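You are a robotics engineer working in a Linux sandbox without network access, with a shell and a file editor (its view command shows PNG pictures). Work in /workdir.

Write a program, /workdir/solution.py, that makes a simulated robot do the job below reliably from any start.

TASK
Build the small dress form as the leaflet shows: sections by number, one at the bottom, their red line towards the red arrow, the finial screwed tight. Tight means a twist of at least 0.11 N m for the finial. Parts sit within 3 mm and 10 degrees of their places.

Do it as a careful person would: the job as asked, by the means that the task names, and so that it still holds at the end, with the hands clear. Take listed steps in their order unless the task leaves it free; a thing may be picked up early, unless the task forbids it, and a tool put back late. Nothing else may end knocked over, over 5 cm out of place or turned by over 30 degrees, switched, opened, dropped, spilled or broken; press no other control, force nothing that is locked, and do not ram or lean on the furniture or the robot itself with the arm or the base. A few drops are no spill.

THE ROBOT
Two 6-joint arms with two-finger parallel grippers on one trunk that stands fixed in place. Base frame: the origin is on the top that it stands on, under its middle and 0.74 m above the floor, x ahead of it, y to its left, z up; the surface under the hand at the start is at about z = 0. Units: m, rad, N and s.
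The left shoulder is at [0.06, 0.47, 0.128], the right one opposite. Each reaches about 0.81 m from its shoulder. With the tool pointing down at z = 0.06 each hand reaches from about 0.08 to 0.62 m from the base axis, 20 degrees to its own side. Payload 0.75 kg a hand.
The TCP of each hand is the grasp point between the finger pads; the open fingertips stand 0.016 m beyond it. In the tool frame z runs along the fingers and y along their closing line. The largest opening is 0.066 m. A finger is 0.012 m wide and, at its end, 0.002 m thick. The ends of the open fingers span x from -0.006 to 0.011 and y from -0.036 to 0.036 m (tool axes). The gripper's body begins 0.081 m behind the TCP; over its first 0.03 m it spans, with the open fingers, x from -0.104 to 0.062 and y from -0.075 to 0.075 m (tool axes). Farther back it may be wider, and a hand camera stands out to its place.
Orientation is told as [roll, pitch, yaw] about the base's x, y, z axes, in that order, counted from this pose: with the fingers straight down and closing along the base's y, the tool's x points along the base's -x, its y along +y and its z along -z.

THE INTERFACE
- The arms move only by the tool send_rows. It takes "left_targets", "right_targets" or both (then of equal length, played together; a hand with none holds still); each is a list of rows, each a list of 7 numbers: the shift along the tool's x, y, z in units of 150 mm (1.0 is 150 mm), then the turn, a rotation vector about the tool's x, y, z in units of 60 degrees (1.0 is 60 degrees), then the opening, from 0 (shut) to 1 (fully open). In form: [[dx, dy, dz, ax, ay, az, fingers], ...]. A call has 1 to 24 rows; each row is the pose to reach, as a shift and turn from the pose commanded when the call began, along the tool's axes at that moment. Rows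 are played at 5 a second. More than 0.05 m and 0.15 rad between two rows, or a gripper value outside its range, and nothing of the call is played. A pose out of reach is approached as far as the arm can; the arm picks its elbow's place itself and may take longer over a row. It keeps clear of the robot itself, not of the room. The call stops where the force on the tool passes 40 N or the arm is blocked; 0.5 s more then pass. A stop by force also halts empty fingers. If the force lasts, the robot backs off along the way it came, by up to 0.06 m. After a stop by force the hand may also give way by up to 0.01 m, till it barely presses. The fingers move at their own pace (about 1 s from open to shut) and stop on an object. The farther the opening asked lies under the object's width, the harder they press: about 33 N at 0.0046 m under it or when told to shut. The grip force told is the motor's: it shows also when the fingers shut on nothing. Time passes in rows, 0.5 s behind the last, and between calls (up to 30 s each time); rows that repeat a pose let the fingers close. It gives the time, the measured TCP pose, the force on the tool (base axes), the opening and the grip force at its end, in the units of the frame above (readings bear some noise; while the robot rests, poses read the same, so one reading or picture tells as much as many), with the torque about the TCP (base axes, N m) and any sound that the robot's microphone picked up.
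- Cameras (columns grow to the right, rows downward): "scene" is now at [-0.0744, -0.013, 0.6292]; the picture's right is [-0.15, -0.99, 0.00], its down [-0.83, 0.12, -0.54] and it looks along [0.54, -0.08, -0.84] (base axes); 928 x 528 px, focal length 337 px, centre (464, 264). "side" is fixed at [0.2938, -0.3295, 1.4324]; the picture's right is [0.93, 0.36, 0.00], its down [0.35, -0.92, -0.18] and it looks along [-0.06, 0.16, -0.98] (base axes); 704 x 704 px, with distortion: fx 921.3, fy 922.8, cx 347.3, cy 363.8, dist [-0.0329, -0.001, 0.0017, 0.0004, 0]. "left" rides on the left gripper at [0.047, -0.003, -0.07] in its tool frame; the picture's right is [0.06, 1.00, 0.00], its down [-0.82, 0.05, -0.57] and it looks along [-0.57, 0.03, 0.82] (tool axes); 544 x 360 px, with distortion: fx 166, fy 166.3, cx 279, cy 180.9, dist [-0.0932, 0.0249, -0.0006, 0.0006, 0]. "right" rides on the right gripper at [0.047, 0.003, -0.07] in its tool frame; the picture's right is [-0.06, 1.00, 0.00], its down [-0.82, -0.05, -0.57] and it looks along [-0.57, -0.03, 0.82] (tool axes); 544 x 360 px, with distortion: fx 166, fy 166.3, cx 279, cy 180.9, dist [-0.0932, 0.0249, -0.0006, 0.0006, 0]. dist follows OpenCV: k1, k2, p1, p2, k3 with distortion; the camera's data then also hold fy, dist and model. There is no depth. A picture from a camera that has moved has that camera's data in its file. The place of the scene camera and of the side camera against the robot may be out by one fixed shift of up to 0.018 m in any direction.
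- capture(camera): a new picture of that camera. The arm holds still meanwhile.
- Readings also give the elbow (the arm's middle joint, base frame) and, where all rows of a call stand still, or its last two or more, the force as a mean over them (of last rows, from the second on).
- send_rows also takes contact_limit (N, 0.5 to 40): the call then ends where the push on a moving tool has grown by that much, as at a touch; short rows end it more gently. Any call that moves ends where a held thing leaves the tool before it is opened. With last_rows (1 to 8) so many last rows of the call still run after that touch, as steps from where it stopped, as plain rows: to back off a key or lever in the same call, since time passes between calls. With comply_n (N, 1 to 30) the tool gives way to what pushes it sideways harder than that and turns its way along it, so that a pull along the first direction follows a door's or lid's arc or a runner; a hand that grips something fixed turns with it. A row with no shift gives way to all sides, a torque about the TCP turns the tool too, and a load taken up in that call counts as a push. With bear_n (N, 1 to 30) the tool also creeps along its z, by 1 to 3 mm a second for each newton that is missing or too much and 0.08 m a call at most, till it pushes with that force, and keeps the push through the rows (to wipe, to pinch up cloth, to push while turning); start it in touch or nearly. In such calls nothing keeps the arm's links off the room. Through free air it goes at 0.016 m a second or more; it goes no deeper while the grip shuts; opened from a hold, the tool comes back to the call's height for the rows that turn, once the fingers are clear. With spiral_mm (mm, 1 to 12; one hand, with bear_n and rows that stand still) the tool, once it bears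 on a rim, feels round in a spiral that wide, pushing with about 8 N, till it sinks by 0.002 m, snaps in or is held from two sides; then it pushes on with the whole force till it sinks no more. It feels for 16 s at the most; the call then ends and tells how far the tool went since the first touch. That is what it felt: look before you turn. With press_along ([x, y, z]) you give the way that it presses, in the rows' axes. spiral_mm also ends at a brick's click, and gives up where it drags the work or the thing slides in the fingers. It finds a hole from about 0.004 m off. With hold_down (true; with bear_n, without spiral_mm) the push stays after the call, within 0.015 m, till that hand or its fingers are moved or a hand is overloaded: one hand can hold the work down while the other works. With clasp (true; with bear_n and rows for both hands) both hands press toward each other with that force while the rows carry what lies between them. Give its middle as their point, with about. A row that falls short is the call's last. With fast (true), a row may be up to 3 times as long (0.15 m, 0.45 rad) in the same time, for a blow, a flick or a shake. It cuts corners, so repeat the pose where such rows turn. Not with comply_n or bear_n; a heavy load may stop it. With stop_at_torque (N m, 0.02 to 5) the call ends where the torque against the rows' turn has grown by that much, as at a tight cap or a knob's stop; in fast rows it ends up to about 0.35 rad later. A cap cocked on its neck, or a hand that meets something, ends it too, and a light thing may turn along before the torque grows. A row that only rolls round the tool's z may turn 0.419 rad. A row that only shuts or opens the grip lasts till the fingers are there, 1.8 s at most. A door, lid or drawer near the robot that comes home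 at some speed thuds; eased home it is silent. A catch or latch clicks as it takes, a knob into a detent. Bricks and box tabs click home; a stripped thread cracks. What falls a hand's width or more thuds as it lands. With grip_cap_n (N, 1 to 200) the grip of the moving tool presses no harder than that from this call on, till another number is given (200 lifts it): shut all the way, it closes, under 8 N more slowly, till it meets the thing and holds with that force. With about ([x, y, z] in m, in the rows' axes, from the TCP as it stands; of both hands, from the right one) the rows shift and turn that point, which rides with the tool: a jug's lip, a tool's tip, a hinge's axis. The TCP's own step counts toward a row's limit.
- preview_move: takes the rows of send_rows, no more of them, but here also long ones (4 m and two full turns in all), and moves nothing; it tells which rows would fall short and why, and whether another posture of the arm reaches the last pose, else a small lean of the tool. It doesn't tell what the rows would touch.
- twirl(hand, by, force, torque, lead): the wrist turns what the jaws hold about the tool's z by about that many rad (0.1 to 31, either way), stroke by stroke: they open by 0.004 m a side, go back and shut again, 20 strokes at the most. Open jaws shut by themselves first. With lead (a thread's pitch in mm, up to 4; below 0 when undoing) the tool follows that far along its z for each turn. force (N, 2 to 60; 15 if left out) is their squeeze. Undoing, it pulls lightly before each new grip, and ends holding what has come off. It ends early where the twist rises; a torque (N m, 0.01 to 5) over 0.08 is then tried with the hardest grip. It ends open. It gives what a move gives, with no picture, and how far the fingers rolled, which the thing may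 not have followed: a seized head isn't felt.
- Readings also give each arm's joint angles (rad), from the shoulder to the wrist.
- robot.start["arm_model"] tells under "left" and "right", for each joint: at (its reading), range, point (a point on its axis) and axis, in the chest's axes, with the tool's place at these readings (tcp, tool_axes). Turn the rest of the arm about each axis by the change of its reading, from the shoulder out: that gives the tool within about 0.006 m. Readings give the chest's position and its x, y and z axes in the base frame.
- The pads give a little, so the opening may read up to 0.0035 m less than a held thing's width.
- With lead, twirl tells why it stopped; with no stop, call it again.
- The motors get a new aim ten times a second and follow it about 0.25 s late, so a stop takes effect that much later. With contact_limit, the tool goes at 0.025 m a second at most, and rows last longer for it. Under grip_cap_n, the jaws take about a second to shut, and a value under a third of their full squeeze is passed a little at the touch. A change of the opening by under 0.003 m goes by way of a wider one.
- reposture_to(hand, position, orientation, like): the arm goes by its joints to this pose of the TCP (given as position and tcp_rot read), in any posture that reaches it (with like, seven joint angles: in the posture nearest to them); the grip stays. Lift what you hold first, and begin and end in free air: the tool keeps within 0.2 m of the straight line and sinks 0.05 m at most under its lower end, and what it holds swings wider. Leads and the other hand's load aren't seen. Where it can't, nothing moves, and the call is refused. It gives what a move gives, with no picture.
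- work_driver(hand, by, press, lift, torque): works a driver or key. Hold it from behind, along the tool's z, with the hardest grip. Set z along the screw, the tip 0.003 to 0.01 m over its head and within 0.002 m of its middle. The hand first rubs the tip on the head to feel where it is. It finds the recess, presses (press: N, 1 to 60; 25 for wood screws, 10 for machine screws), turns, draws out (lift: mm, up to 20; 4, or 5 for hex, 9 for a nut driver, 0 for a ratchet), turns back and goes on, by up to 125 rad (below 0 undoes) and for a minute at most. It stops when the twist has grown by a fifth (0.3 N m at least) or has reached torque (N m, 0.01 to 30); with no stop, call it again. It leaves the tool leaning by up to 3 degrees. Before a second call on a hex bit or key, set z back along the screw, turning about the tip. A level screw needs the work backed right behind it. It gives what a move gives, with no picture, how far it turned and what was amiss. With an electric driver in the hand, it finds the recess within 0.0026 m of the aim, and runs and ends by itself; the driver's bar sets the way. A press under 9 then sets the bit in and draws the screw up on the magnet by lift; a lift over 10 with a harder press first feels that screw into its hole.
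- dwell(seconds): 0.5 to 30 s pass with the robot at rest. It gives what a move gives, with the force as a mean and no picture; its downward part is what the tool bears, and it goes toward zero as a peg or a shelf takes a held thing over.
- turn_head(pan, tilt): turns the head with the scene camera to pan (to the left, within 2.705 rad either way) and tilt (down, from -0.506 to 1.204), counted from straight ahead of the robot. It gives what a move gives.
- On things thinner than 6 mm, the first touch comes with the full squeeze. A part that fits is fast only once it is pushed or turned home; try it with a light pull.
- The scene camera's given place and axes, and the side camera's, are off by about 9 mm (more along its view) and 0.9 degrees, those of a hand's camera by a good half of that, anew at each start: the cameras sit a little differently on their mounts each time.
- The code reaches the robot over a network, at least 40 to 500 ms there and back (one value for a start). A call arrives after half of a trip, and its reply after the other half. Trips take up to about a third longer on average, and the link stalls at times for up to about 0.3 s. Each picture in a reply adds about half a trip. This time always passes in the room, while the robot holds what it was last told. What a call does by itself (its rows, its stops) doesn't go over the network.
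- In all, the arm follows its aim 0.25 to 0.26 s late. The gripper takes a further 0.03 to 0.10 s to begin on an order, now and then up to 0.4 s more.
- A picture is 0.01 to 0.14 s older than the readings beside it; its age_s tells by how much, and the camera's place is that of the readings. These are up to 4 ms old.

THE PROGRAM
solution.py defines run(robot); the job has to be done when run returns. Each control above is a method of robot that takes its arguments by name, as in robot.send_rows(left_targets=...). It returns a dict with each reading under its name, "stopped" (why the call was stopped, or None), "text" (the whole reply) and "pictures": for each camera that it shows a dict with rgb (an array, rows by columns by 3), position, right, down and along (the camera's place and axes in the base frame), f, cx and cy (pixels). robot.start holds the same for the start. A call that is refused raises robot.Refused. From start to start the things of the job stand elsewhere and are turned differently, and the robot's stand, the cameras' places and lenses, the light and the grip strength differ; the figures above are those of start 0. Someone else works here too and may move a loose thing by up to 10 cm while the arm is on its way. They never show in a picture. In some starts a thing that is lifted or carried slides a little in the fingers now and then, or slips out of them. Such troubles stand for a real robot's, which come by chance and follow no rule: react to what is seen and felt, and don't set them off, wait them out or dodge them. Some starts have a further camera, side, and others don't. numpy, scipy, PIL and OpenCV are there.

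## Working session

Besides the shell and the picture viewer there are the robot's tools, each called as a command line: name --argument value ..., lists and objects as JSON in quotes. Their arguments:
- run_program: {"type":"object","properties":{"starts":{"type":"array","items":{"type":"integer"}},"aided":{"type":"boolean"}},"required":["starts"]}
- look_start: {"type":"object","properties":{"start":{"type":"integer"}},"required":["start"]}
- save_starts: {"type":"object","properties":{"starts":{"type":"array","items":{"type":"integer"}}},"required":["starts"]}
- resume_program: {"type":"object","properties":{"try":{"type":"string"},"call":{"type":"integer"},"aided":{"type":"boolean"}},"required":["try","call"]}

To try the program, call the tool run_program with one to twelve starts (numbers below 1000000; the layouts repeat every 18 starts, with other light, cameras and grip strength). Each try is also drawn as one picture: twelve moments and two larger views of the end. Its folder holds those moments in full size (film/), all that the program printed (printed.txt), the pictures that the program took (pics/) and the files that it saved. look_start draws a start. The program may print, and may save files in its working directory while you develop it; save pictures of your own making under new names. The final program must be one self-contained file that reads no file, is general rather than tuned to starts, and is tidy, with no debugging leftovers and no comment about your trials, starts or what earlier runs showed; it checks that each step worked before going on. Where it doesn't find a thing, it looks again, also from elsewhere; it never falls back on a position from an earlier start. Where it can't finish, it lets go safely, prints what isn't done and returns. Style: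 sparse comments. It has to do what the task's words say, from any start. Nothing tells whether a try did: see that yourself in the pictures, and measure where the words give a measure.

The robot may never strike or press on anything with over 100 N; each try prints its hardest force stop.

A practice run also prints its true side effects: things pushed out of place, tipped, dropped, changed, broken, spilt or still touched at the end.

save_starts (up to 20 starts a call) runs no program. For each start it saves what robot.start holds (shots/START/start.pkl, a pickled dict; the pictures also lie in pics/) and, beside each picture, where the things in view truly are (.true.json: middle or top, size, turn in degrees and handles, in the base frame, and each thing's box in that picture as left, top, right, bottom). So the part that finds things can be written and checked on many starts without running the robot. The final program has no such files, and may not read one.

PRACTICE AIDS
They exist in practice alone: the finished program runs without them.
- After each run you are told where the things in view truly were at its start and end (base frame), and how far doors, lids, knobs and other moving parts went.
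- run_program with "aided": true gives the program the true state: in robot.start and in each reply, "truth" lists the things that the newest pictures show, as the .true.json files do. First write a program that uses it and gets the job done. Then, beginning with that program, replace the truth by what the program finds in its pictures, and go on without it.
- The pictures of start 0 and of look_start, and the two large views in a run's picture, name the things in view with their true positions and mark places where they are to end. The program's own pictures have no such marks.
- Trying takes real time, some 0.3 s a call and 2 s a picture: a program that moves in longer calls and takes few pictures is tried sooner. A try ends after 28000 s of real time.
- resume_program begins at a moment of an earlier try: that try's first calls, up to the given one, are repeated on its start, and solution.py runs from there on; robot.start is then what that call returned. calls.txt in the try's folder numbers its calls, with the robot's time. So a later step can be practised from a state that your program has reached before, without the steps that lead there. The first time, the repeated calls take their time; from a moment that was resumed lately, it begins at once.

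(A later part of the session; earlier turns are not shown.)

```bash
cd /workdir && for s in 19 6 34 25; do echo == $s; grep "RESULT\|Error" runs/023_start$s/printed.txt | cut -d' ' -f1- | sed 's/.*RESULT//; s/ y-*[0-9]* t[0-9]*\// t/g' | sort -s -k1,3 | cut -c1-120; done
```

```text
== 19
 1 13 200 54.6 54.3<-0.6 -0.2 0.6 t0> 54.3<0.6 0.2 0.1 t1> 54.3<0.3 0.7 0.5 t1>
 1 13 200 54.1 54.1<-0.7 -0.6 0.8 t1> 54.1<-0.4 0.1 1.1 t1> 54.1<-0.5 -0.5 0.1 t0>
 1 17.5 16 55.1 55.1<-0.5 -0.4 0.4 t1> 55.1<0.1 -0.6 1.0 t1> 55.1<0.3 -0.2 1.1 t0>
 1 17.5 16 55.1 55.1<-0.6 -1.3 0.7 t1> 55.1<0.5 -0.1 1.8 t1> 55.1<-0.2 -0.5 0.8 t0>
 1 17.5 200 54.9 54.9<-0.9 -0.5 1.4 t1> 54.9<0.2 -1.0 1.2 t1> 54.1<0.4 -1.8 3.7 t3>
 1 17.5 200 54.9 54.9<-0.8 -1.0 1.2 t1> 54.9<0.2 -0.9 1.6 t1> 54.9<0.1 -0.9 1.7 t1>
 5 13 200 53.8 53.8<-0.4 0.2 0.1 t0> 53.8<-0.3 0.5 0.1 t1> 53.8<-0.7 0.3 0.5 t0>
 5 13 200 54.1 54.1<-0.9 -0.4 -0.1 t1> 54.1<-0.5 -0.2 1.0 t1> 54.1<-0.3 -0.2 0.6 t0>
 5 18.5 16 55.9 55.9<-0.3 0.3 0.2 t1> 55.9<0.4 0.7 0.4 t1> 55.9<-0.4 1.1 -0.2 t1>
 5 18.5 16 55.6 55.6<-0.6 0.4 0.1 t1> 55.6<-0.6 -0.2 0.9 t1> 55.6<0.0 0.0 0.5 t1>
 5 18.5 200 55.4 55.4<0.0 -0.6 0.0 t0> 55.4<-0.2 -0.3 0.8 t1> 55.4<0.1 -0.2 0.6 t0>
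 5 18.5 200 55.4 55.4<-0.3 -0.6 0.4 t1> 55.4<0.0 -0.4 0.4 t1> 55.4<-0.2 0.5 0.6 t1>
 7 10.5 16 48.9 48.9<-0.5 -0.5 0.7 t0> 48.9<0.0 0.1 0.3 t0> 48.9<-0.3 0.1 -0.0 t0>
 7 10.5 16 49.4 49.4<-0.5 0.1 0.5 t1> 49.4<0.2 -0.4 0.6 t1> 49.4<-0.4 0.4 0.9 t0>
 7 10.5 200 48.6 48.6<0.5 0.3 -0.0 t1> 48.6<0.2 0.0 0.3 t0> 48.6<0.0 -0.2 0.8 t1>
 7 10.5 200 48.9 48.9<-0.4 0.2 0.2 t0> 48.9<0.0 -0.2 0.7 t1> 48.9<-0.5 0.0 0.0 t0>
 7 13 200 the right arm stopped short (stopped in row 5 (right hand): the held thing left the tool; the commanded pose i
 7 13 200 47.6 47.6<-0.4 -0.4 -0.4 t0> 47.6<-0.1 0.4 -0.1 t1> 47.3<-1.1 -0.4 0.7 t1>
== 6
 1 13 200 54.2 54.2<-0.7 0.1 0.2 t0> 54.2<-0.7 -0.3 -0.4 t1> 54.2<-0.5 -0.5 -0.3 t0>
 1 13 200 54.0 54.0<-0.7 -0.6 0.4 t0> 54.0<-1.4 -0.2 0.0 t1> 54.0<-0.1 0.2 0.6 t0>
 1 17.5 16 55.4 55.4<0.3 0.1 1.0 t0> 55.4<-1.4 0.4 0.5 t1> 55.4<-0.9 0.2 0.7 t1>
 1 17.5 16 55.3 55.3<-0.9 0.9 1.1 t0> 55.3<-1.2 0.1 0.8 t1> 54.2<-0.3 -2.1 4.5 t4>
 1 17.5 200 54.7 53.8<-0.2 -2.1 2.7 t2> 54.0<-0.7 -2.1 3.2 t2> 54.0<-0.5 -1.5 3.4 t2>
 1 17.5 200 54.9 54.9<0.1 1.0 -0.3 t0> 54.9<-1.0 -0.0 0.7 t0> 54.9<-0.8 0.2 0.3 t0>
 5 13 200 53.8 53.8<-0.9 0.4 -0.1 t0> 53.5<-1.4 -1.0 1.4 t3> 53.5<-0.7 -1.2 1.8 t3>
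 5 13 200 53.6 53.6<0.2 0.8 -0.3 t0> 53.6<-1.6 -0.6 0.1 t1> 53.6<-0.6 0.3 0.2 t0>
 5 18.5 16 55.6 54.7<-0.8 -1.4 2.8 t2> 52.7<-2.3 -2.4 7.6 t7> 52.7<-1.2 -3.4 7.3 t8>
 5 18.5 16 55.6 55.6<-0.3 -0.3 0.4 t0> 55.6<-1.4 0.3 0.3 t1> 55.6<-1.0 -0.2 0.6 t1>
 5 18.5 200 55.1 55.1<-0.7 -0.1 0.0 t0> 55.1<-1.7 0.7 -0.2 t1> 55.1<-0.6 0.6 0.1 t0>
 5 18.5 200 55.4 55.4<-0.1 0.4 -0.7 t0> 55.4<-1.3 0.9 -0.1 t0> 55.4<-1.0 0.4 -0.3 t0>
 7 10.5 16 49.3 49.3<-0.3 -0.3 -0.7 t0> 49.3<-1.6 -0.7 0.1 t1> 49.3<-1.3 -1.0 -0.6 t1>
 7 10.5 16 49.7 49.7<0.4 -1.0 0.4 t0> 49.5<-1.3 -0.6 0.0 t2> 49.5<-0.2 -0.3 -0.2 t0>
 7 10.5 200 49.1 49.0<-0.3 1.0 0.4 t0> 49.0<-1.5 0.5 0.5 t0> 49.0<-1.1 0.4 -0.2 t0>
 7 10.5 200 the section 7 does not come down on the board
 7 13 200 48.1 48.1<-0.6 -0.7 -0.2 t1> 47.9<-2.3 -0.3 0.4 t1> 44.3<-4.6 -0.3 -4.1 t11>
 7 13 200 46.4 46.4<-0.7 0.4 0.4 t0> 43.0<-4.7 -0.3 -4.5 t11> 42.8<-4.2 0.0 -4.0 t10>
== 34
 1 13 200 54.1 54.1<-0.0 -0.7 -0.2 t1> 54.1<-0.2 -0.8 -0.2 t2> 54.1<-0.9 -0.5 0.1 t0>
 1 13 200 54.1 54.1<-0.2 -0.2 0.3 t0> 54.1<0.3 -1.5 0.7 t2> 54.1<-0.6 -1.7 -0.1 t0>
 1 17.5 16 55.0 55.0<-0.5 -0.1 -0.2 t1> 55.0<0.0 -0.2 0.6 t1> 55.0<-0.6 -0.6 0.3 t0>
 1 17.5 16 55.0 55.0<-1.1 -1.0 0.2 t1> 55.0<-0.2 -0.9 0.3 t1> 55.0<-1.1 -1.1 0.0 t0>
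 1 17.5 200 54.9 54.7<-0.5 0.7 -0.1 t1> 54.9<-0.8 -0.9 0.1 t1> 54.9<-1.3 -0.5 -0.2 t1>
 1 17.5 200 54.7 54.7<-0.1 -0.2 0.1 t0> 54.7<-0.1 -0.8 0.4 t2> 54.7<-0.9 -1.0 0.4 t0>
 5 13 200 53.8 53.8<0.4 -0.2 -0.4 t0> 52.5<-0.8 -1.1 2.3 t2> 52.5<-0.8 -1.2 2.8 t3>
 5 13 200 53.8 53.8<0.2 -0.3 0.5 t1> 53.8<-0.8 -0.8 0.3 t1> 53.8<-0.7 -0.2 0.3 t0>
 5 18.5 16 55.7 55.7<-0.6 -0.6 0.0 t0> 55.7<-0.3 -1.0 0.0 t1> 55.7<-0.8 -0.6 0.6 t1>
 5 18.5 16 55.7 55.7<-0.9 0.1 0.3 t1> 55.7<-0.6 -0.8 -0.3 t1> 55.7<-1.1 -0.0 0.2 t0>
 5 18.5 200 55.4 55.4<-0.8 -0.3 -0.0 t0> 55.4<-0.0 -0.4 0.4 t1> 55.4<-0.8 -0.5 0.2 t0>
 5 18.5 200 55.4 55.4<-0.8 0.4 0.1 t1> 55.4<-0.5 -0.4 0.5 t1> 55.4<-0.7 -0.4 0.1 t0>
 7 10.5 16 49.4 49.4<-0.4 -0.6 0.0 t0> 49.4<0.0 -0.6 -0.4 t0> 49.4<-0.6 -1.3 0.1 t1>
 7 10.5 16 49.6 49.6<-0.3 0.5 0.0 t1> 49.6<-0.4 -0.9 0.6 t1> 49.4<-1.2 -0.1 0.2 t0>
 7 10.5 200 47.7 47.7<-0.5 -1.3 -0.2 t1> 47.7<-0.0 -2.0 0.7 t1> 44.3<-3.3 -1.3 -3.9 t9>
 7 10.5 200 47.7 47.7<-0.9 -0.2 0.2 t0> 47.7<-1.0 -0.4 0.8 t1> 47.5<-1.2 0.0 0.0 t0>
 7 13 200 47.4 47.4<-1.1 -0.9 0.2 t0> 47.4<-0.6 -1.2 -0.9 t1> 47.2<-0.9 -0.7 -0.7 t0>
 7 13 200 46.7 46.7<-0.5 -0.3 0.1 t0> 43.5<-3.3 -0.5 -3.6 t9> 43.5<-3.5 -0.8 -4.4 t9>
== 25
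 1 13 200 54.3 54.3<0.2 -0.0 0.2 t0> 54.3<-0.5 0.5 0.0 t1> 54.3<-1.2 -0.0 0.9 t0>
 1 13 200 54.6 54.6<0.2 -0.3 0.5 t0> 54.6<-0.6 1.0 -0.1 t1> 54.6<-0.1 0.9 1.1 t1>
 1 17.5 16 55.2 55.2<-0.4 -0.8 0.4 t0> 54.0<-0.8 -1.8 3.4 t3> 54.0<-0.3 -1.6 2.9 t2>
 1 17.5 16 55.2 55.2<0.0 0.5 0.7 t0> 55.2<-1.0 0.8 0.6 t1> 55.2<-1.2 0.2 0.7 t1>
 1 17.5 200 55.2 55.2<0.4 -0.7 0.6 t0> 55.2<-1.5 -0.2 -0.0 t2> 55.2<-0.9 -0.3 0.1 t1>
 1 17.5 200 54.9 54.9<0.2 0.3 -0.1 t0> 54.3<-0.3 -0.8 3.5 t3> 53.4<-0.8 -2.2 6.2 t3>
 5 13 200 54.0 54.0<2.6 0.5 1.2 t23> 54.0<-1.1 -3.3 0.9 t24> 53.4<-0.5 -2.6 4.5 t24>
 5 13 200 the section 5 is not to be found
 5 18.5 16 the section 5 is not to be found
 5 18.5 16 the section 5 is not to be found
 5 18.5 200 the section 5 is not to be found
 5 18.5 200 the section 5 is not to be found
 7 10.5 16 49.2 49.2<-0.8 -0.2 -0.3 t0> 49.2<-1.5 -0.1 0.5 t1> 49.2<-0.8 0.3 0.7 t1>
 7 10.5 16 the section 7 is not to be found
 7 10.5 200 48.3 48.3<-0.8 0.7 -0.2 t0> 48.3<-1.9 0.7 -0.2 t1> 48.3<-1.1 0.0 -0.4 t0>
 7 10.5 200 the section 7 is not to be found
 7 13 200 46.5 46.5<-0.5 0.6 0.1 t0> 46.5<-2.8 0.2 -0.0 t1> 46.5<-1.6 -0.3 -0.4 t0>
 7 13 200 the section 7 is not to be found
```

```bash
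cd /workdir && wc -l src/* && ls
```

```text
  227 src/arm.py
  236 src/base.py
  211 src/bench.py
   86 src/dbg.py
  462 src/job.py
  142 src/kit.py
  119 src/plan.py
  222 src/see.py
    6 src/x0.py
   23 src/x1.py
   68 src/x2.py
   26 src/x3.py
   20 src/x4.py
 1848 total
all.txt
build.py
dry.py
ev.py
fit4.pkl
g.sh
geo.py
lib.py
mk.py
mont.py
o1
o2
old
p1.py
pics
runs
shots
sm.sh
solution.py
src
start0
sub.py
t.py
t1.py
t2.py
t3.py
t4.py
t5.py
t6.py
t7.py
t8.py
t9.py
v
```

```bash
cd /workdir && cat src/base.py src/dbg.py src/arm.py src/kit.py
```

```text
"""Builds the dress form: pole, spacer, sections one to seven, neck piece, finial.

All places are in the board's frame: origin on the table under the board's middle, x ahead, z up.
The grid on the board calibrates the cameras and, through them, the arms.
"""
import contextlib
import itertools

import cv2
import numpy as np
from scipy import ndimage
from scipy.spatial.transform import Rotation

X, Y, Z = np.eye(3)
DEG = np.pi / 180
DOWN = np.diag([-1.0, 1.0, -1.0])
MAT = 0.009
BOARD = np.array([0.14, 0.43])
GRID = 0.05
MAT_COLOUR = np.array([96.0, 120.0, 97.0])


class Trouble(Exception):
    """A step did not work."""


class Stopped(Trouble):
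    """A move ended early."""


class Lost(Trouble):
    """Trying again would not help."""


def rot(vector):
    return Rotation.from_rotvec(vector).as_matrix()


def rotvec(matrix):
    return Rotation.from_matrix(matrix).as_rotvec()


def norm(v):
    return np.linalg.norm(v, axis=-1)


def unit(v):
    return v / np.maximum(norm(v), 1e-12)[..., None]


def dot(a, b):
    return (a * b).sum(-1)


def wrap(value, period=2 * np.pi):
    return (value + period / 2) % period - period / 2


def ramp(value, low, high):
    return np.clip((value - low) / (high - low), 0, 1)


class Pose:
    def __init__(self, p=(0, 0, 0), R=np.eye(3)):
        self.p, self.R = np.array(p, float), np.array(R, float)

    def __matmul__(self, other):
        return Pose(self(other.p), self.R @ other.R)

    def __call__(self, points):
        return np.asarray(points) @ self.R.T + self.p

    def __add__(self, step):
        """Shifted by three numbers, and turned about its own origin by three more."""
        return Pose(self.p + step[:3], rot(step[3:]) @ self.R if len(step) > 3 else self.R)

    def __sub__(self, other):
        return np.r_[self.p - other.p, rotvec(self.R @ other.R.T)]

    @property
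    def inv(self):
        return Pose(-self.p @ self.R, self.R.T)

    @property
    def yaw(self):
        return np.arctan2(self.R[1, 0], self.R[0, 0])

    @property
    def tilt(self):
        return np.arccos(np.clip(self.R[2, 2], -1, 1))


def upright(p, yaw=0.0):
    return Pose(p, rot(Z * yaw))


def tool(p, heading, lean=0.0):
    """A hand pose whose fingers point down, swung towards the heading by the lean."""
    return Pose(p, rot(Z * heading) @ rot(-Y * lean) @ DOWN)


class View:
    """A picture with its camera; the colours are balanced on the green mat."""

    def __init__(self, picture, gains=1.0):
        self.raw = np.asarray(picture['rgb'])[..., :3].astype(np.float32)
        smooth = cv2.GaussianBlur(self.raw, (0, 0), 1.0)
        green = (np.log(smooth + 8) @ [-1.2, 2, -0.8] > 0.33) & (smooth[..., 1] > 25)
        self.green = cv2.morphologyEx(green.astype(np.uint8), cv2.MORPH_CLOSE, np.ones((5, 5), np.uint8))
        self.gains = MAT_COLOUR / np.median(smooth[green], axis=0) if green.sum() > 12000 else gains
        self.rgb = (self.raw * self.gains).astype(np.float32)
        axes = np.array([picture['right'], picture['down'], picture['along']]).T
        self.told = Pose(picture['position'], rot(rotvec(axes)))
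        self.pose = self.told
        self.focal = np.array([picture['f'], picture.get('fy', picture['f'])])
        self.centre = np.array([picture['cx'], picture['cy']]) - 0.5
        self.dist = np.array(picture.get('dist', np.zeros(5)), float)

    def distortion(self, x, y):
        k1, k2, p1, p2, k3 = self.dist
        r = np.minimum(x * x + y * y, 6)
        return (1 + r * (k1 + r * (k2 + r * k3)),
                2 * p1 * x * y + p2 * (r + 2 * x * x), p1 * (r + 2 * y * y) + 2 * p2 * x * y)

    def project(self, points):
        q = (points - self.pose.p) @ self.pose.R
        depth = np.maximum(q[..., 2], 0.1 * norm(q) + 1e-9)
        x, y = q[..., 0] / depth, q[..., 1] / depth
        gain, dx, dy = self.distortion(x, y)
        return np.stack([x * gain + dx, y * gain + dy], -1) * self.focal + self.centre

    def rays(self, pixels):
        """Directions in the camera's axes."""
        u, v = np.moveaxis((pixels - self.centre) / self.focal, -1, 0)
        x, y = u, v
        for _ in range(24):
            gain, dx, dy = self.distortion(x, y)
            x, y = (x + (u - dx) / gain) / 2, (y + (v - dy) / gain) / 2
        return np.stack([x, y, np.ones_like(x)], -1)

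    def on_level(self, pixels, height):
        rays = self.rays(np.asarray(pixels, float)) @ self.pose.R.T
        return self.pose.p + rays * ((height - self.pose.p[2]) / np.minimum(rays[..., 2], -1e-3))[..., None]


def grid_points(view):
    """Rays to the mat's lines, the axis that each line fixes, metres per pixel across it, and a weight."""
    mat = cv2.erode(view.green, np.ones((7, 7), np.uint8), borderValue=0)
    gy, gx = np.gradient(cv2.GaussianBlur(np.log(view.rgb.mean(2) + 10), (0, 0), 1.1))
    (xy, xx), yy = np.gradient(gx), np.gradient(gy, axis=0)
    curve = np.hypot((xx - yy) / 2, xy) - (xx + yy) / 2
    on = (mat > 0) & (curve > 0.008)
    angle = 0.5 * np.arctan2(2 * xy[on], (xx - yy)[on]) + np.pi / 2
    across = np.c_[np.cos(angle), np.sin(angle)]
    offset = across * (0.8 * dot(np.c_[gx[on], gy[on]], across) / curve[on])[:, None]
    pixels = np.argwhere(on)[:, ::-1] + offset
    places = view.on_level(pixels, MAT)
    along = np.abs(view.on_level(pixels + across[:, ::-1] * [1, -1], MAT) - places)[:, :2]
    axis = along.argmin(1)
    scale = np.abs(view.on_level(pixels + across, MAT) - places)[np.arange(len(axis)), axis] + 1e-5
    keep = ((np.abs(offset).max(1, initial=0) < 0.52) & (along.min(1, initial=1) < 0.4 * scale) & (scale < 0.004)
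            & (norm(places - view.pose.p) < max(0.5, 1.5 * view.pose.p[2])))
    return view.rays(pixels[keep]), axis[keep], scale[keep], np.minimum(curve[on][keep] / 0.02, 1)


def fit_grid(view, search=0.0):
    """The camera's pose from the mat's grid, with its information matrix, or None."""
    rays, axis, scale, weight = grid_points(view)
    if min(np.sum(axis == 0), np.sum(axis == 1)) < 30:
        return None
    origin = np.array([GRID / 2, 0])
    index = np.arange(len(axis))

    def refine(pose):
        for width in (5, 4, 3, 2, 1.5, 1, 1, 0.7, 0.7):
            way = rays @ pose.R.T
            way = way * ((MAT - pose.p[2]) / np.minimum(way[:, 2], -1e-3))[:, None]
            miss = wrap((pose.p + way)[index, axis] - origin[axis], GRID) / scale
            normal = np.eye(3)[axis] - np.outer(way[index, axis] / way[:, 2], Z)
            slope = np.c_[normal, np.cross(way, normal)] / scale[:, None]
            trust = weight / (1 + (miss / width) ** 2) ** 2
            information = slope.T @ (slope * trust[:, None])
            pose = pose + np.linalg.solve(information + np.diag([1e4] * 3 + [1e2] * 3), -slope.T @ (trust * miss))
        return weight[np.abs(miss) < 0.8].sum() / weight.sum(), pose, information

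    starts = [view.pose]
    if search:
        some = np.argsort(scale)[:len(axis) * 4 // 5:max(1, len(axis) // 400)]
        turns = rot(list(itertools.product(np.arange(-search, search + 1e-6, 2 * DEG), repeat=3))) @ view.pose.R
        way = np.einsum('kij,nj->kni', turns, rays[some])
        run = np.where(axis[some] == 0, way[..., 0], way[..., 1]) / np.maximum(-way[..., 2], 1e-3)
        found = []
        for rise in np.linspace(-0.016, 0.016, 5):
            place = run * (view.pose.p[2] + rise - MAT) + (view.pose.p[:2] - origin)[axis[some]]
            phase = (np.exp(2j * np.pi / GRID * place) * weight[some]) @ np.eye(2)[axis[some]]
            strength = np.abs(phase).sum(1)
            for k in np.argsort(-strength)[:2]:
                shift = np.r_[-np.angle(phase[k]) * GRID / (2 * np.pi), rise]
                found.append((strength[k], Pose(view.pose.p + shift, turns[k])))
        starts += [pose for _, pose in sorted(found, key=lambda f: -f[0])[:4]]
    share, pose, information = max(map(refine, starts), key=lambda f: f[0])
    pose.p[:2] = view.pose.p[:2] + wrap(pose.p[:2] - view.pose.p[:2], GRID)
    return (pose, information) if share > 0.65 else None


def fit_board(view):
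    """As fit_grid, for a camera that may be out by a whole square: the board's outline settles which."""
    fit = fit_grid(view, 8 * DEG)
    if fit is None:
        return None
    guess, view.pose = view.pose, fit[0]
    lit = view.rgb[::3, ::3].max(2) > 60
    places = view.on_level(np.argwhere(lit)[:, ::-1] * 3, MAT)[:, :2]
    green = view.green[::3, ::3][lit] > 0

    def misfit(shift):
        inside = (np.abs(places + shift[:2]) < BOARD).all(1)
        return np.sum(inside != green) + 4 * (norm(fit[0].p + shift - guess.p) / 0.02) ** 2

    shifts = [np.array([i, j, 0]) * GRID for i in (-1, 0, 1) for j in (-1, 0, 1)]
    return fit[0] + min(shifts, key=misfit), fit[1]


def find_board(view):
    """The rough pose of the robot's base in the board's frame, or None."""
    green = cv2.morphologyEx(view.green, cv2.MORPH_OPEN, np.ones((5, 5), np.uint8))
    labels, count = ndimage.label(cv2.dilate(green, np.ones((25, 25), np.uint8)))
    found = []
    for k in range(1, count + 1):
        places = view.on_level(np.argwhere((labels == k) & (green > 0))[::3, ::-1], MAT)[:, :2]
        middle, size, angle = cv2.minAreaRect(places.astype(np.float32))
        if size[0] > size[1]:
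            size, angle = size[::-1], angle + 90
        found.append((norm(np.array(size) - 2 * BOARD), upright([*middle, 0], wrap(angle * DEG, np.pi)).inv))
    error, base = min(found, key=lambda f: f[0], default=(1, None))
    return base if error < 0.12 else None
import pickle, time
LOG = {'views': [], 'moves': []}
TRUTH = {}
CLOCK = [0, 0]
def fmt(d):
    d = np.asarray(d, float)
    return '[' + ' '.join('%.1f' % x for x in d[:3] * 1e3) + (' | ' + ' '.join('%.1f' % x for x in d[3:] / DEG) if len(d) > 3 else '') + ']'
def fp(p):
    return 'None' if p is None else fmt(p.p) + ' yaw %.1f tilt %.1f' % (p.yaw / DEG, p.tilt / DEG)
def note(*a):
    print('%4d %5.0fs v%d' % (CLOCK[1], CLOCK[0], len(LOG['views'])), *a)
def truth(name):
    k = [n for n in TRUTH if name in n]
    if not k: return None
    t = TRUTH[k[0]]; b = TRUTH['dress form kit board']
    W = upright([*b['centre'][:2], 0], (b['yaw'] + 90) * DEG).inv
    P = W @ upright(t['centre'], t['yaw'] * DEG); P.t = t['tilt']
    return P
def ft(name):
    t = truth(name)
    return '' if t is None else '(true %s yaw %.0f tilt %d)' % (fmt(t.p), t.yaw / DEG, t.t)
class Spy:
    def __init__(s, robot):
        s.r = robot; s.start = robot.start; s.Refused = robot.Refused; s.see(robot.start)
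    def see(s, r):
        for t in r.get('truth') or []: TRUTH[t['name']] = t
        if 'clock' in r: CLOCK[0] = r['clock']
    def __getattr__(s, n):
        def f(**k):
            CLOCK[1] += 1
            r = getattr(s.r, n)(**k); s.see(r)
            extra = [l for l in r['text'].split('\n') if not l.startswith(('clock', 'left_', 'right_', 'chest', 'head', 'taken', 'left joints', 'right joints')) and 'every row is in reach' not in l]
            if extra: note('   >>', n, {a: b for a, b in k.items() if 'targets' not in a}, ' / '.join(extra))
            return r
        return f
def keep_view(name, view, arm=None, fit=None):
    d = dict(name=name, call=CLOCK[1], png=cv2.imencode('.png', view.raw.astype(np.uint8))[1], pose=(view.pose.p, view.pose.R), focal=view.focal, centre=view.centre, dist=view.dist, gains=view.gains, truth=dict(TRUTH),
             fit=fit and (fit[0].p, fit[0].R, fit[1]))
    if arm: d.update(read=(arm.read.p, arm.read.R), aim=(arm.aim.p, arm.aim.R), tcp=(arm.pose.p, arm.pose.R), eye=(arm.eye.p, arm.eye.R), mount=(arm.mount.p, arm.mount.R), gap=arm.gap, force=arm.force, torque=arm.torque, base=(arm.base.p, arm.base.R))
    LOG['views'].append(d)
def keep_move(arm, options):
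    LOG['moves'].append(dict(name=arm.name, call=CLOCK[1], t=CLOCK[0], read=(arm.read.p, arm.read.R), aim=(arm.aim.p, arm.aim.R), q=arm.joints(arm.read), qa=arm.joints(arm.aim), force=arm.force, torque=arm.torque, gap=arm.gap, options=options))
def state(arm, *a):
    note(arm.name, *a, 'at', fmt(arm.pose.p), 'lag', fmt(arm.read - arm.aim), 'F', arm.force, 'T', arm.torque, 'gap %.1f' % (arm.gap * 1e3))
def dump():
    pickle.dump(LOG, open('log.pkl', 'wb'))
TN = {'pole': 'pole', 'spacer': 'spacer', 'neck piece': 'neck', 'finial': 'finial', **{f'section {k + 1}': n for k, n in enumerate('thigh hip belly waist rib bust shoulder'.split())}}
def true_pose(part):
    P = truth(TN[part.name])
    return P and P @ Pose([0, -part.hold[1], 0])

def plain(o, parts):
    if isinstance(o, Pose): return ('Pose', o.p, o.R)
    if isinstance(o, Part): return ('Part', parts.index(o))
    if isinstance(o, (list, tuple)): return ('L' if isinstance(o, list) else 'T', [plain(x, parts) for x in o])
    if isinstance(o, (View, Arm, Spy)): return ('V', None)
    return ('V', o.copy() if isinstance(o, np.ndarray) else o)
def unplain(o, parts):
    if o[0] == 'Pose': return Pose(o[1], o[2])
    if o[0] == 'Part': return parts[o[1]]
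    if o[0] in 'LT': return (list if o[0] == 'L' else tuple)(unplain(x, parts) for x in o[1])
    return o[1]
def checkpoint(job, label):
    f = lambda o, skip: {k: plain(v, job.parts) for k, v in vars(o).items() if k not in skip}
    start = {k: v for k, v in job.robot.start.items() if k != 'pictures'}
    LOG.setdefault('cp', {})[CLOCK[1]] = dict(label=label, job=f(job, ('robot', 'arms', 'parts')), arms=[f(a, ('robot', 'reply')) for a in job.arms], poses=plain([p.pose for p in job.parts], job.parts), truth=dict(TRUTH), clock=list(CLOCK), start=start)
    note('CHECKPOINT', label)
def restore(robot, cp):
    job = Job(robot)
    new = dict(TRUTH); TRUTH.update(cp['truth']); TRUTH.update(new); CLOCK[1] = cp['clock'][1]
    for k, v in cp['job'].items(): setattr(job, k, unplain(v, job.parts))
    for p, pose in zip(job.parts, unplain(cp['poses'], job.parts)): p.pose = pose
    job.arms = []
    for d in cp['arms']:
        a = Arm.__new__(Arm); a.robot = robot
        for k, v in d.items(): setattr(a, k, unplain(v, job.parts))
        job.arms.append(a)
    return job

def fe(part, pose, sign=1):
    T = truth(TN[part.name])
    if pose is None: return 'None'
    if T is None: return fp(pose) if sign > 0 else ''
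    d = pose(part.hold * Y) - T.p
    return '<%.1f %.1f %.1f%s t%.0f/%d>' % (*(d * 1e3 * sign), ' y%.0f' % (sign * wrap(pose.yaw - T.yaw) / DEG) if part.digit else '', pose.tilt / DEG, T.t)
def fault(job, where, arm, part): pass
OPEN = 0.066
PAD = Pose([0.0035, 0, 0.008])
DEAD_BAND = np.array([2, 9, 6, 3, 3, 3]) / 1000


class Arm:
    """One arm: its kinematics, its calibration against the board, and its moves."""

    def __init__(self, robot, name, base):
        self.robot, self.name, self.base = robot, name, base
        self.side = 1 if name == 'left' else -1
        model = robot.start['arm_model'][name]
        shoulder, elbow, wrist, tcp = np.array([model['point'][k] for k in (1, 3, 5)] + [model['tcp']])
        self.shoulder = base(shoulder + robot.start['chest position'])
        self.lengths = norm(elbow - shoulder), norm(wrist - elbow), norm(tcp - wrist)
< truncated lines 338-403 >
        read = pose
        for _ in range(2):
            read = read + (pose - self.true_for(read))
        return read

    @property
    def pose(self):
        return self.true_for(self.read)

    @property
    def held(self):
        return self.pose @ self.in_hand

    @property
    def holding(self):
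        return self.load is not None and 0.8 * self.load.width - 0.002 < self.gap < self.load.width + 0.002

    @property
    def eye(self):
        """The camera in the tool's frame."""
        return self.mount + self.errors[:6] * np.repeat([0.004, 0.007], 3)

    def look(self, picture=None, search=2 * DEG):
        """A view from the hand; where it shows the grid, the calibration learns from it."""
        view = View(picture or self.robot.capture(camera=self.name)['pictures'][self.name], self.gains)
        self.gains = view.gains
        self.local = self.read.p, np.zeros(6)
        view.pose = self.pose @ self.eye
        fit = fit_grid(view, search) if self.moments.any() else fit_board(view)
        view.fitted = fit is not None and (search > 2 * DEG or norm(fit[0].p - view.pose.p) < 0.015)
        if view.fitted:
            blur = np.linalg.inv(fit[1] + np.eye(6))
            play = np.diag([0.0007] * 3 + [0.003] * 3) ** 2
            slope = self.sensitivity(self.read, (self.read @ self.mount).p)
            weighted = slope.T @ np.linalg.inv(blur + play)
            surprise = fit[0] - self.pose @ self.eye
            self.moments += weighted @ (surprise + slope @ self.errors)
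            self.evidence += weighted @ slope
            self.errors = np.linalg.solve(self.evidence, self.moments)
            rest = play @ np.linalg.solve(blur + play, fit[0] - self.pose @ self.eye)
            self.local = self.read.p, (self.pose @ self.eye + rest) @ self.eye.inv - self.pose
            note(self.name, 'look', fmt(surprise), 'rest', fmt(rest))  #D
        view.pose = self.pose @ self.eye
        keep_view(self.name, view, self, fit)  #D
        return view

    def steer_by(self, view, part):
        """Where the grid is out of sight, a part seen from elsewhere tells where the hand is."""
        quality, seen = fit_edges([(view, part.outline)], part.pose, [0.005, 0.005, 0.003, 0, 0, 0])
        if quality > 0.4:
            self.local = self.read.p, part.pose - seen
            view.pose = self.pose @ self.eye
            note('steer by %.2f' % quality, fmt(self.local[1]))  #D

    def rows(self, aims):
        rows, turn = [], np.zeros(3)
        for aim in aims:
            step = self.aim.inv @ aim
            short = rotvec(step.R)
            turn = min(short, short - 2 * np.pi * unit(short), key=lambda way: norm(way - turn))
            rows.append([*map(float, np.r_[step.p / 0.15, turn / (60 * DEG), self.opening])])
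        return {f'{self.name}_targets': rows}

    def poses(self, q):
        _, _, places, _, axes = self.chain(q)
        return list(map(Pose, places, axes))

    def send(self, aims, **options):
        step = aims[0] - self.aim
        if norm(step[:3]) > 0.045 or norm(step[3:]) > 0.14:
            aims = [self.aim + step / 2, *aims]
        for first in range(0, len(aims), 24):
            batch = aims[first:first + 24]
            try:
                self.take(self.robot.send_rows(**self.rows(batch), **options))
            except self.robot.Refused as refusal:
                self.relax()
                raise Trouble(f'a move was refused ({refusal})')
            self.aim = batch[-1]
            keep_move(self, options)  #D
            if self.reply['stopped'] or 'out of reach' in self.reply['text']:
                self.aim, self.lead = self.read, np.zeros(6)
                raise Stopped(f'the {self.name} arm stopped short ({self.reply["stopped"] or "out of reach"})')

    def follow(self, path, rest=3, free=True, **options):
        """Moves through joint sets, the aim leading each joint by its friction's dead band."""
        at, aims = self.joints(self.read), []
        for q in path:
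            moves = np.abs(q - at) > 0.002
            self.lead = np.where(moves, np.sign(q - at) * DEAD_BAND, self.lead)
            at = np.where(moves, q, at)
            aims.append(q + self.lead)
        self.send(self.poses(aims + aims[-1:] * rest), **options)
        if free:
            self.relax()

    def relax(self):
        """In free air, what is left between aim and reading is sag, and later moves keep it."""
        self.aim = self.poses([self.joints(self.read) + self.lead])[0]

    def path(self, poses, speed):
        at, path = self.read, []
        for pose in poses:
            step = self.reading_for(pose) - at
            count = int(max(norm(step[:3]) / (0.2 * speed), norm(step[3:]) / 0.1)) + 1
            path += [self.joints(at + step * (k + 1) / count) for k in range(count)]
            at = at + step
        return path

    def line(self, *poses, speed=0.1, **options):
        self.follow(self.path(poses, speed), **options)

    def settle(self, pose, within=0.001, frame=Pose(), way=-Z):
        """Comes at a pose anew, every joint turning as it will further along the way, till a frame of the hand is there."""
        self.relax()
        for _ in range(4):
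            miss = pose - self.pose @ frame
            if norm(np.cross(miss[:3], way)) < within and abs(miss[:3] @ way) < 0.0025 and norm(miss[3:]) < DEG:
                break
            goal = (pose + np.clip(-0.3 * miss, -0.0004, 0.0004)) @ frame.inv
            q, onward = [self.joints(self.reading_for(goal + way * gone)) for gone in (0, 0.01)]
            back = q - onward - np.sign(onward - q) * DEAD_BAND
            self.follow([q + back * share for share in (1, 1, 0.7, 0.4, 0.15, 0)])
            note(self.name, '  settle', _, fmt(miss), '->', fmt(pose - self.pose @ frame))  #D

    def sweep(self, route, **options):
        self.follow(self.spaced(route), **options)

    def reaches(self, route, poses):
        """Whether the robot would play a route and some poses after it without meeting itself."""
        path = self.spaced(route)
        aims = self.poses(path[::-len(path) // 16][::-1]) + [self.reading_for(pose) for pose in poses]
        return f'{self.name} hand would fall short' not in self.robot.preview_move(**self.rows(aims))['text']

    def spaced(self, route):
        q = np.vstack([np.linspace(a, b, 400) for a, b in zip(route, route[1:])])
        _, _, places, _, axes = self.chain(q)
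        turns = norm(rotvec(axes[1:] @ axes[:-1].transpose(0, 2, 1)))
        cost = np.r_[0, np.cumsum(np.maximum(norm(np.diff(places, axis=0)) / 0.033, turns / 0.1))]
        stops = np.linspace(0, cost[-1], int(cost[-1]) + 2)[1:]
        return q[np.searchsorted(cost, stops - 1e-9)]

    def grip(self, width, **options):
        self.opening = float(np.clip(width / OPEN, 0, 1))
        with contextlib.suppress(Stopped):
            self.send([self.aim] * 2, **options)
POLE, HOLDER, FOOT, SOCKET = 0.247, 0.035, 0.034, 0.023
PITCH, THREAD = 0.001, 0.006
WOOD, CLOTH, BROWN, HOLE, INK, PLAIN = range(6)
DIGITS = {
    1: [(12.8, 4.2), (18, 6.9), (18, -6.9), (12.5, -6.9), (22.8, -6.9)],
    2: [(12.7, 3.6), (14.2, 5.9), (17.2, 6.4), (20.2, 5.4), (20.9, 2.9), (18.7, -0.6), (14.7, -3.6), (12.7, -7),
        (22.2, -7)],
    3: [(12.8, 4.4), (17.1, 6.6), (20.8, 4.7), (19.8, 1.2), (15.8, 0.2), (20.3, -1), (21.1, -4.3), (17.3, -6.6),
        (12.5, -4.3)],
    4: [(23.8, -3.4), (12.5, -3.4), (20.3, 7.3), (20.3, -7.5)],
    5: [(21.6, 6.5), (13.8, 6.5), (13.3, 0.2), (17.8, 1.4), (21.1, -0.8), (20.8, -4.8), (17.1, -6.5), (12.8, -4.3)],
    6: [(21.7, 4.5), (18.3, 6.6), (14.5, 4.2), (13.7, -1.8), (15.5, -6), (19, -6.6), (21.7, -3.8), (20.8, 0.2),
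        (18, 1), (14.5, -0.8)],
    7: [(8.2, 2.4), (14.2, 2.4), (10.5, -2.6)],
}


def trace(corners, count):
    """Evenly spaced points along a line of corners, with their tangents."""
    corners = np.array(corners, float)
    gone = np.r_[0, np.cumsum(norm(np.diff(corners, axis=0)))]
    at = (np.arange(count) + 0.5) * gone[-1] / count
    index = np.searchsorted(gone, at) - 1
    tangents = unit(np.diff(corners, axis=0))[index]
    return corners[index] + tangents * (at - gone[index])[:, None], tangents


def square(half, centre, count):
    return trace([centre + [x * half, y * half, 0] for x, y in ((1, 1), (-1, 1), (-1, -1), (1, -1), (1, 1))], count)


def edges(eye, groups):
    """An outline as points, tangents and kinds, from groups of (points, tangents, a point inside, kind)."""
    return (np.vstack([points for points, *_ in groups]),
            np.vstack([t * np.sign(dot(np.cross(t, p - inner), eye - p))[:, None] for p, t, inner, _ in groups]),
            np.concatenate([np.full(len(points), kind) for points, *_, kind in groups]))


class Part:
    """A piece of the kit, with its origin half way up its hole and its red line towards -y.

    Its rings are (height, half length, back, front) or (height, radius), in mm.
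    """

    def __init__(self, name, side, rings, digit=None, bore=0, hold=13):
        self.name, self.side, self.digit, self.bore = name, side, digit, bore / 1000
        self.rings = np.array([ring + ring[-1:] * (4 - len(ring)) for ring in rings]) / 1000
        self.height = self.rings[-1, 0]
        self.reach, back, front = self.rings[:, 1:].max(0)
        self.width = back + front
        self.gap = np.clip(self.width + 0.02, 0.045, OPEN)
        self.hold = np.array([0, (back - front) / 2, hold / 1000 - self.height / 2])
        self.mark = Z * self.height / 2 * bool(digit)
        angle = np.linspace(0, 2 * np.pi, 48, endpoint=False)
        self.circle = np.c_[np.cos(angle), np.sin(angle), 0 * angle]
        x, y, _ = self.circle.T / np.linalg.norm(self.circle, 2.4 if digit else 2, axis=1)
        self.mesh = np.array([np.c_[x * half, y * np.where(y > 0, back, front), 0 * x + z - self.height / 2]
                              for z, half, back, front in self.rings])
        self.cloud = self.mesh[[0, len(rings) // 2, -1], ::4].reshape(-1, 3)
        self.pose, self.last_seen, self.views, self.mirages = None, None, [], []

    def found_at(self, pose):
        """Where both ends look alike, a lying part counts as toppled from where it stood, or off the board."""
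        last = self.last_seen or Pose([*np.clip(pose.p[:2], 0.02 - BOARD, BOARD - 0.02), 0])
        upward = Z + (last.R[:, 2] if last.tilt > 0.8 else unit((pose.p - last.p) * [1, 1, 0]))
        self.pose = self.last_seen = pose @ Pose(R=DOWN) if self.bore and pose.R[:, 2] @ upward < 0 else pose

    def outline(self, eye):
        mesh, top = self.mesh, Z * self.height / 2
        around = unit(np.roll(mesh, -1, 1) - np.roll(mesh, 1, 1))
        up = np.diff(mesh, axis=0)
        facing = dot(np.cross(around[1:] + around[:-1], up), eye - mesh[1:]) > 0
        seen = np.vstack([np.full(48, eye[2] < -top[2]), facing, np.full(48, eye[2] > top[2])])
        rims = seen[1:] != seen[:-1]
        flanks = facing & ~(np.roll(facing, 1, 1) & np.roll(facing, -1, 1))
        groups = [(*trace([p, p + step], int(norm(step) / self.reach * 7) + 1), 0 * top, self.side)
                  for p, step in zip(mesh[:-1][flanks], up[flanks])]
        if eye[2] > top[2] and self.digit:
            rims[-1] = False
            digit = [top + [x / 1000, y / 1000, 0] for x, y in DIGITS[self.digit]]
            groups += [(mesh[-1], around[-1], top, WOOD), (*square(0.006, top, 24), top, HOLE),
                       (*trace(digit, 30), top, INK)]
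        if (abs(eye[2]) if self.bore else -eye[2]) > top[2] + 0.2 * norm(eye) and not self.digit:
            end, centre = (-1, top) if eye[2] > 0 else (0, -top)
            groups.append((mesh[end][~rims[end]], around[end][~rims[end]], centre, PLAIN))
            groups += [(self.circle[::2] * self.bore / 2 + centre, around[0, ::2], centre, HOLE)] * bool(self.bore)
        groups.append((mesh[rims], around[rims], 0 * top, self.side))
        return edges(eye, groups)


def kit():
    """The parts in the leaflet's order."""
    faces = [(40, 28, 25), (42.5, 30.5, 26.7), (39, 26, 25.7), (31, 20, 22), (33, 20.7, 23.5), (38.5, 24, 33.2),
             (42.5, 25, 26), (17.7, 16, 14.5)]
    bulges = {7: [(8, 45, 24, 24), (15, 36, 20, 20)]}
    sections = [Part(f'section {k}', CLOTH, [(0, *faces[k - 1]), *bulges.get(k, []), (22, *faces[k])], k) for k in DIGITS]
    return [Part('pole', PLAIN, [(0, 5), (POLE * 500, 5), (POLE * 1000, 5)], hold=58),
            Part('spacer', BROWN, [(0, 15), (8, 13.5), (32, 13.5), (40, 15)], bore=16, hold=22), *sections,
            Part('neck piece', CLOTH, [(0, 13.5), (18, 12.5)], bore=15, hold=12),
            Part('finial', BROWN, [(0, 12.7), (11, 11.7), (17, 13.2), (23, 13.5), (28, 11.5), (32, 5)], hold=20)]


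def shank(eye, low, high, count=40):
    """The edges of a stretch of the pole; heights count from its lower end."""
    corners = sorted((np.array([x, y, 0]) for x in (-0.005, 0.005) for y in (-0.005, 0.005)),
                     key=lambda c: np.cross(eye, c)[2] / dot(eye[:2] - c[:2], eye[:2]))[::3]
    stud = 0.003 * unit(np.cross(Z, eye))
    groups = []
    for corner, side in zip(corners, (-stud, stud)):
        line = [corner + (side - corner) * ramp(z, 0.228, 0.236) + Z * z for z in np.linspace(low, high, 60)]
        groups.append((*trace(line, count), Z * low, PLAIN))
    return groups


def pole_edges(low, high):
    def outline(eye):
        across = 0.004 * unit(np.cross(Z, eye))
        lower_end = [(*trace([across, -across], 12), Z, PLAIN)]
        return edges(eye, shank(eye, max(low, 0.003), high) + ([] if low else lower_end))
    return outline


def holder_edges(eye):
    """The block on the board with the pole in it; the origin is the pole's lower end."""
    middle = Z * HOLDER / 2
    faces = [sign * half for half in (0.015 * X, 0.015 * Y, middle) for sign in (1, -1)]
    groups = shank(eye, HOLDER + 0.02, 0.15, 24)
    for seen, unseen in itertools.product(faces, repeat=2):
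        if seen @ unseen == 0 and seen @ (eye - middle - seen) > 0 > unseen @ (eye - middle - unseen):
            along = 0.015 * unit(np.cross(seen, unseen))
            groups.append((*trace(middle + seen + unseen + [along, -along], 10), middle, WOOD))
    return edges(eye, groups)


def foot_edges(eye, bare=True):
    """The foot's rim, arrow, socket and boss; the origin is the socket's mouth, and the arrow points along -y."""
    rim, tangents = trace([[0.068 * np.cos(a), 0.068 * np.sin(a), -0.031] for a in np.linspace(0, 2 * np.pi, 90)], 48)
    used = bare | (np.abs(tangents @ unit(eye * [1, 1, 0])) > 0.85)
    arrow = np.array([(-9, -27, -22), (0, -57, -23), (9, -27, -22)]) / 1000
    socket = [(*square(0.0052, 0 * Z, 24), 0 * Z, HOLE), (*square(0.016, 0 * Z, 24), 0 * Z, PLAIN)]
    return edges(eye, [(rim[used], tangents[used], -0.031 * Z, PLAIN), (*trace(arrow, 24), arrow.mean(0), PLAIN),
                       *socket * bare])
```

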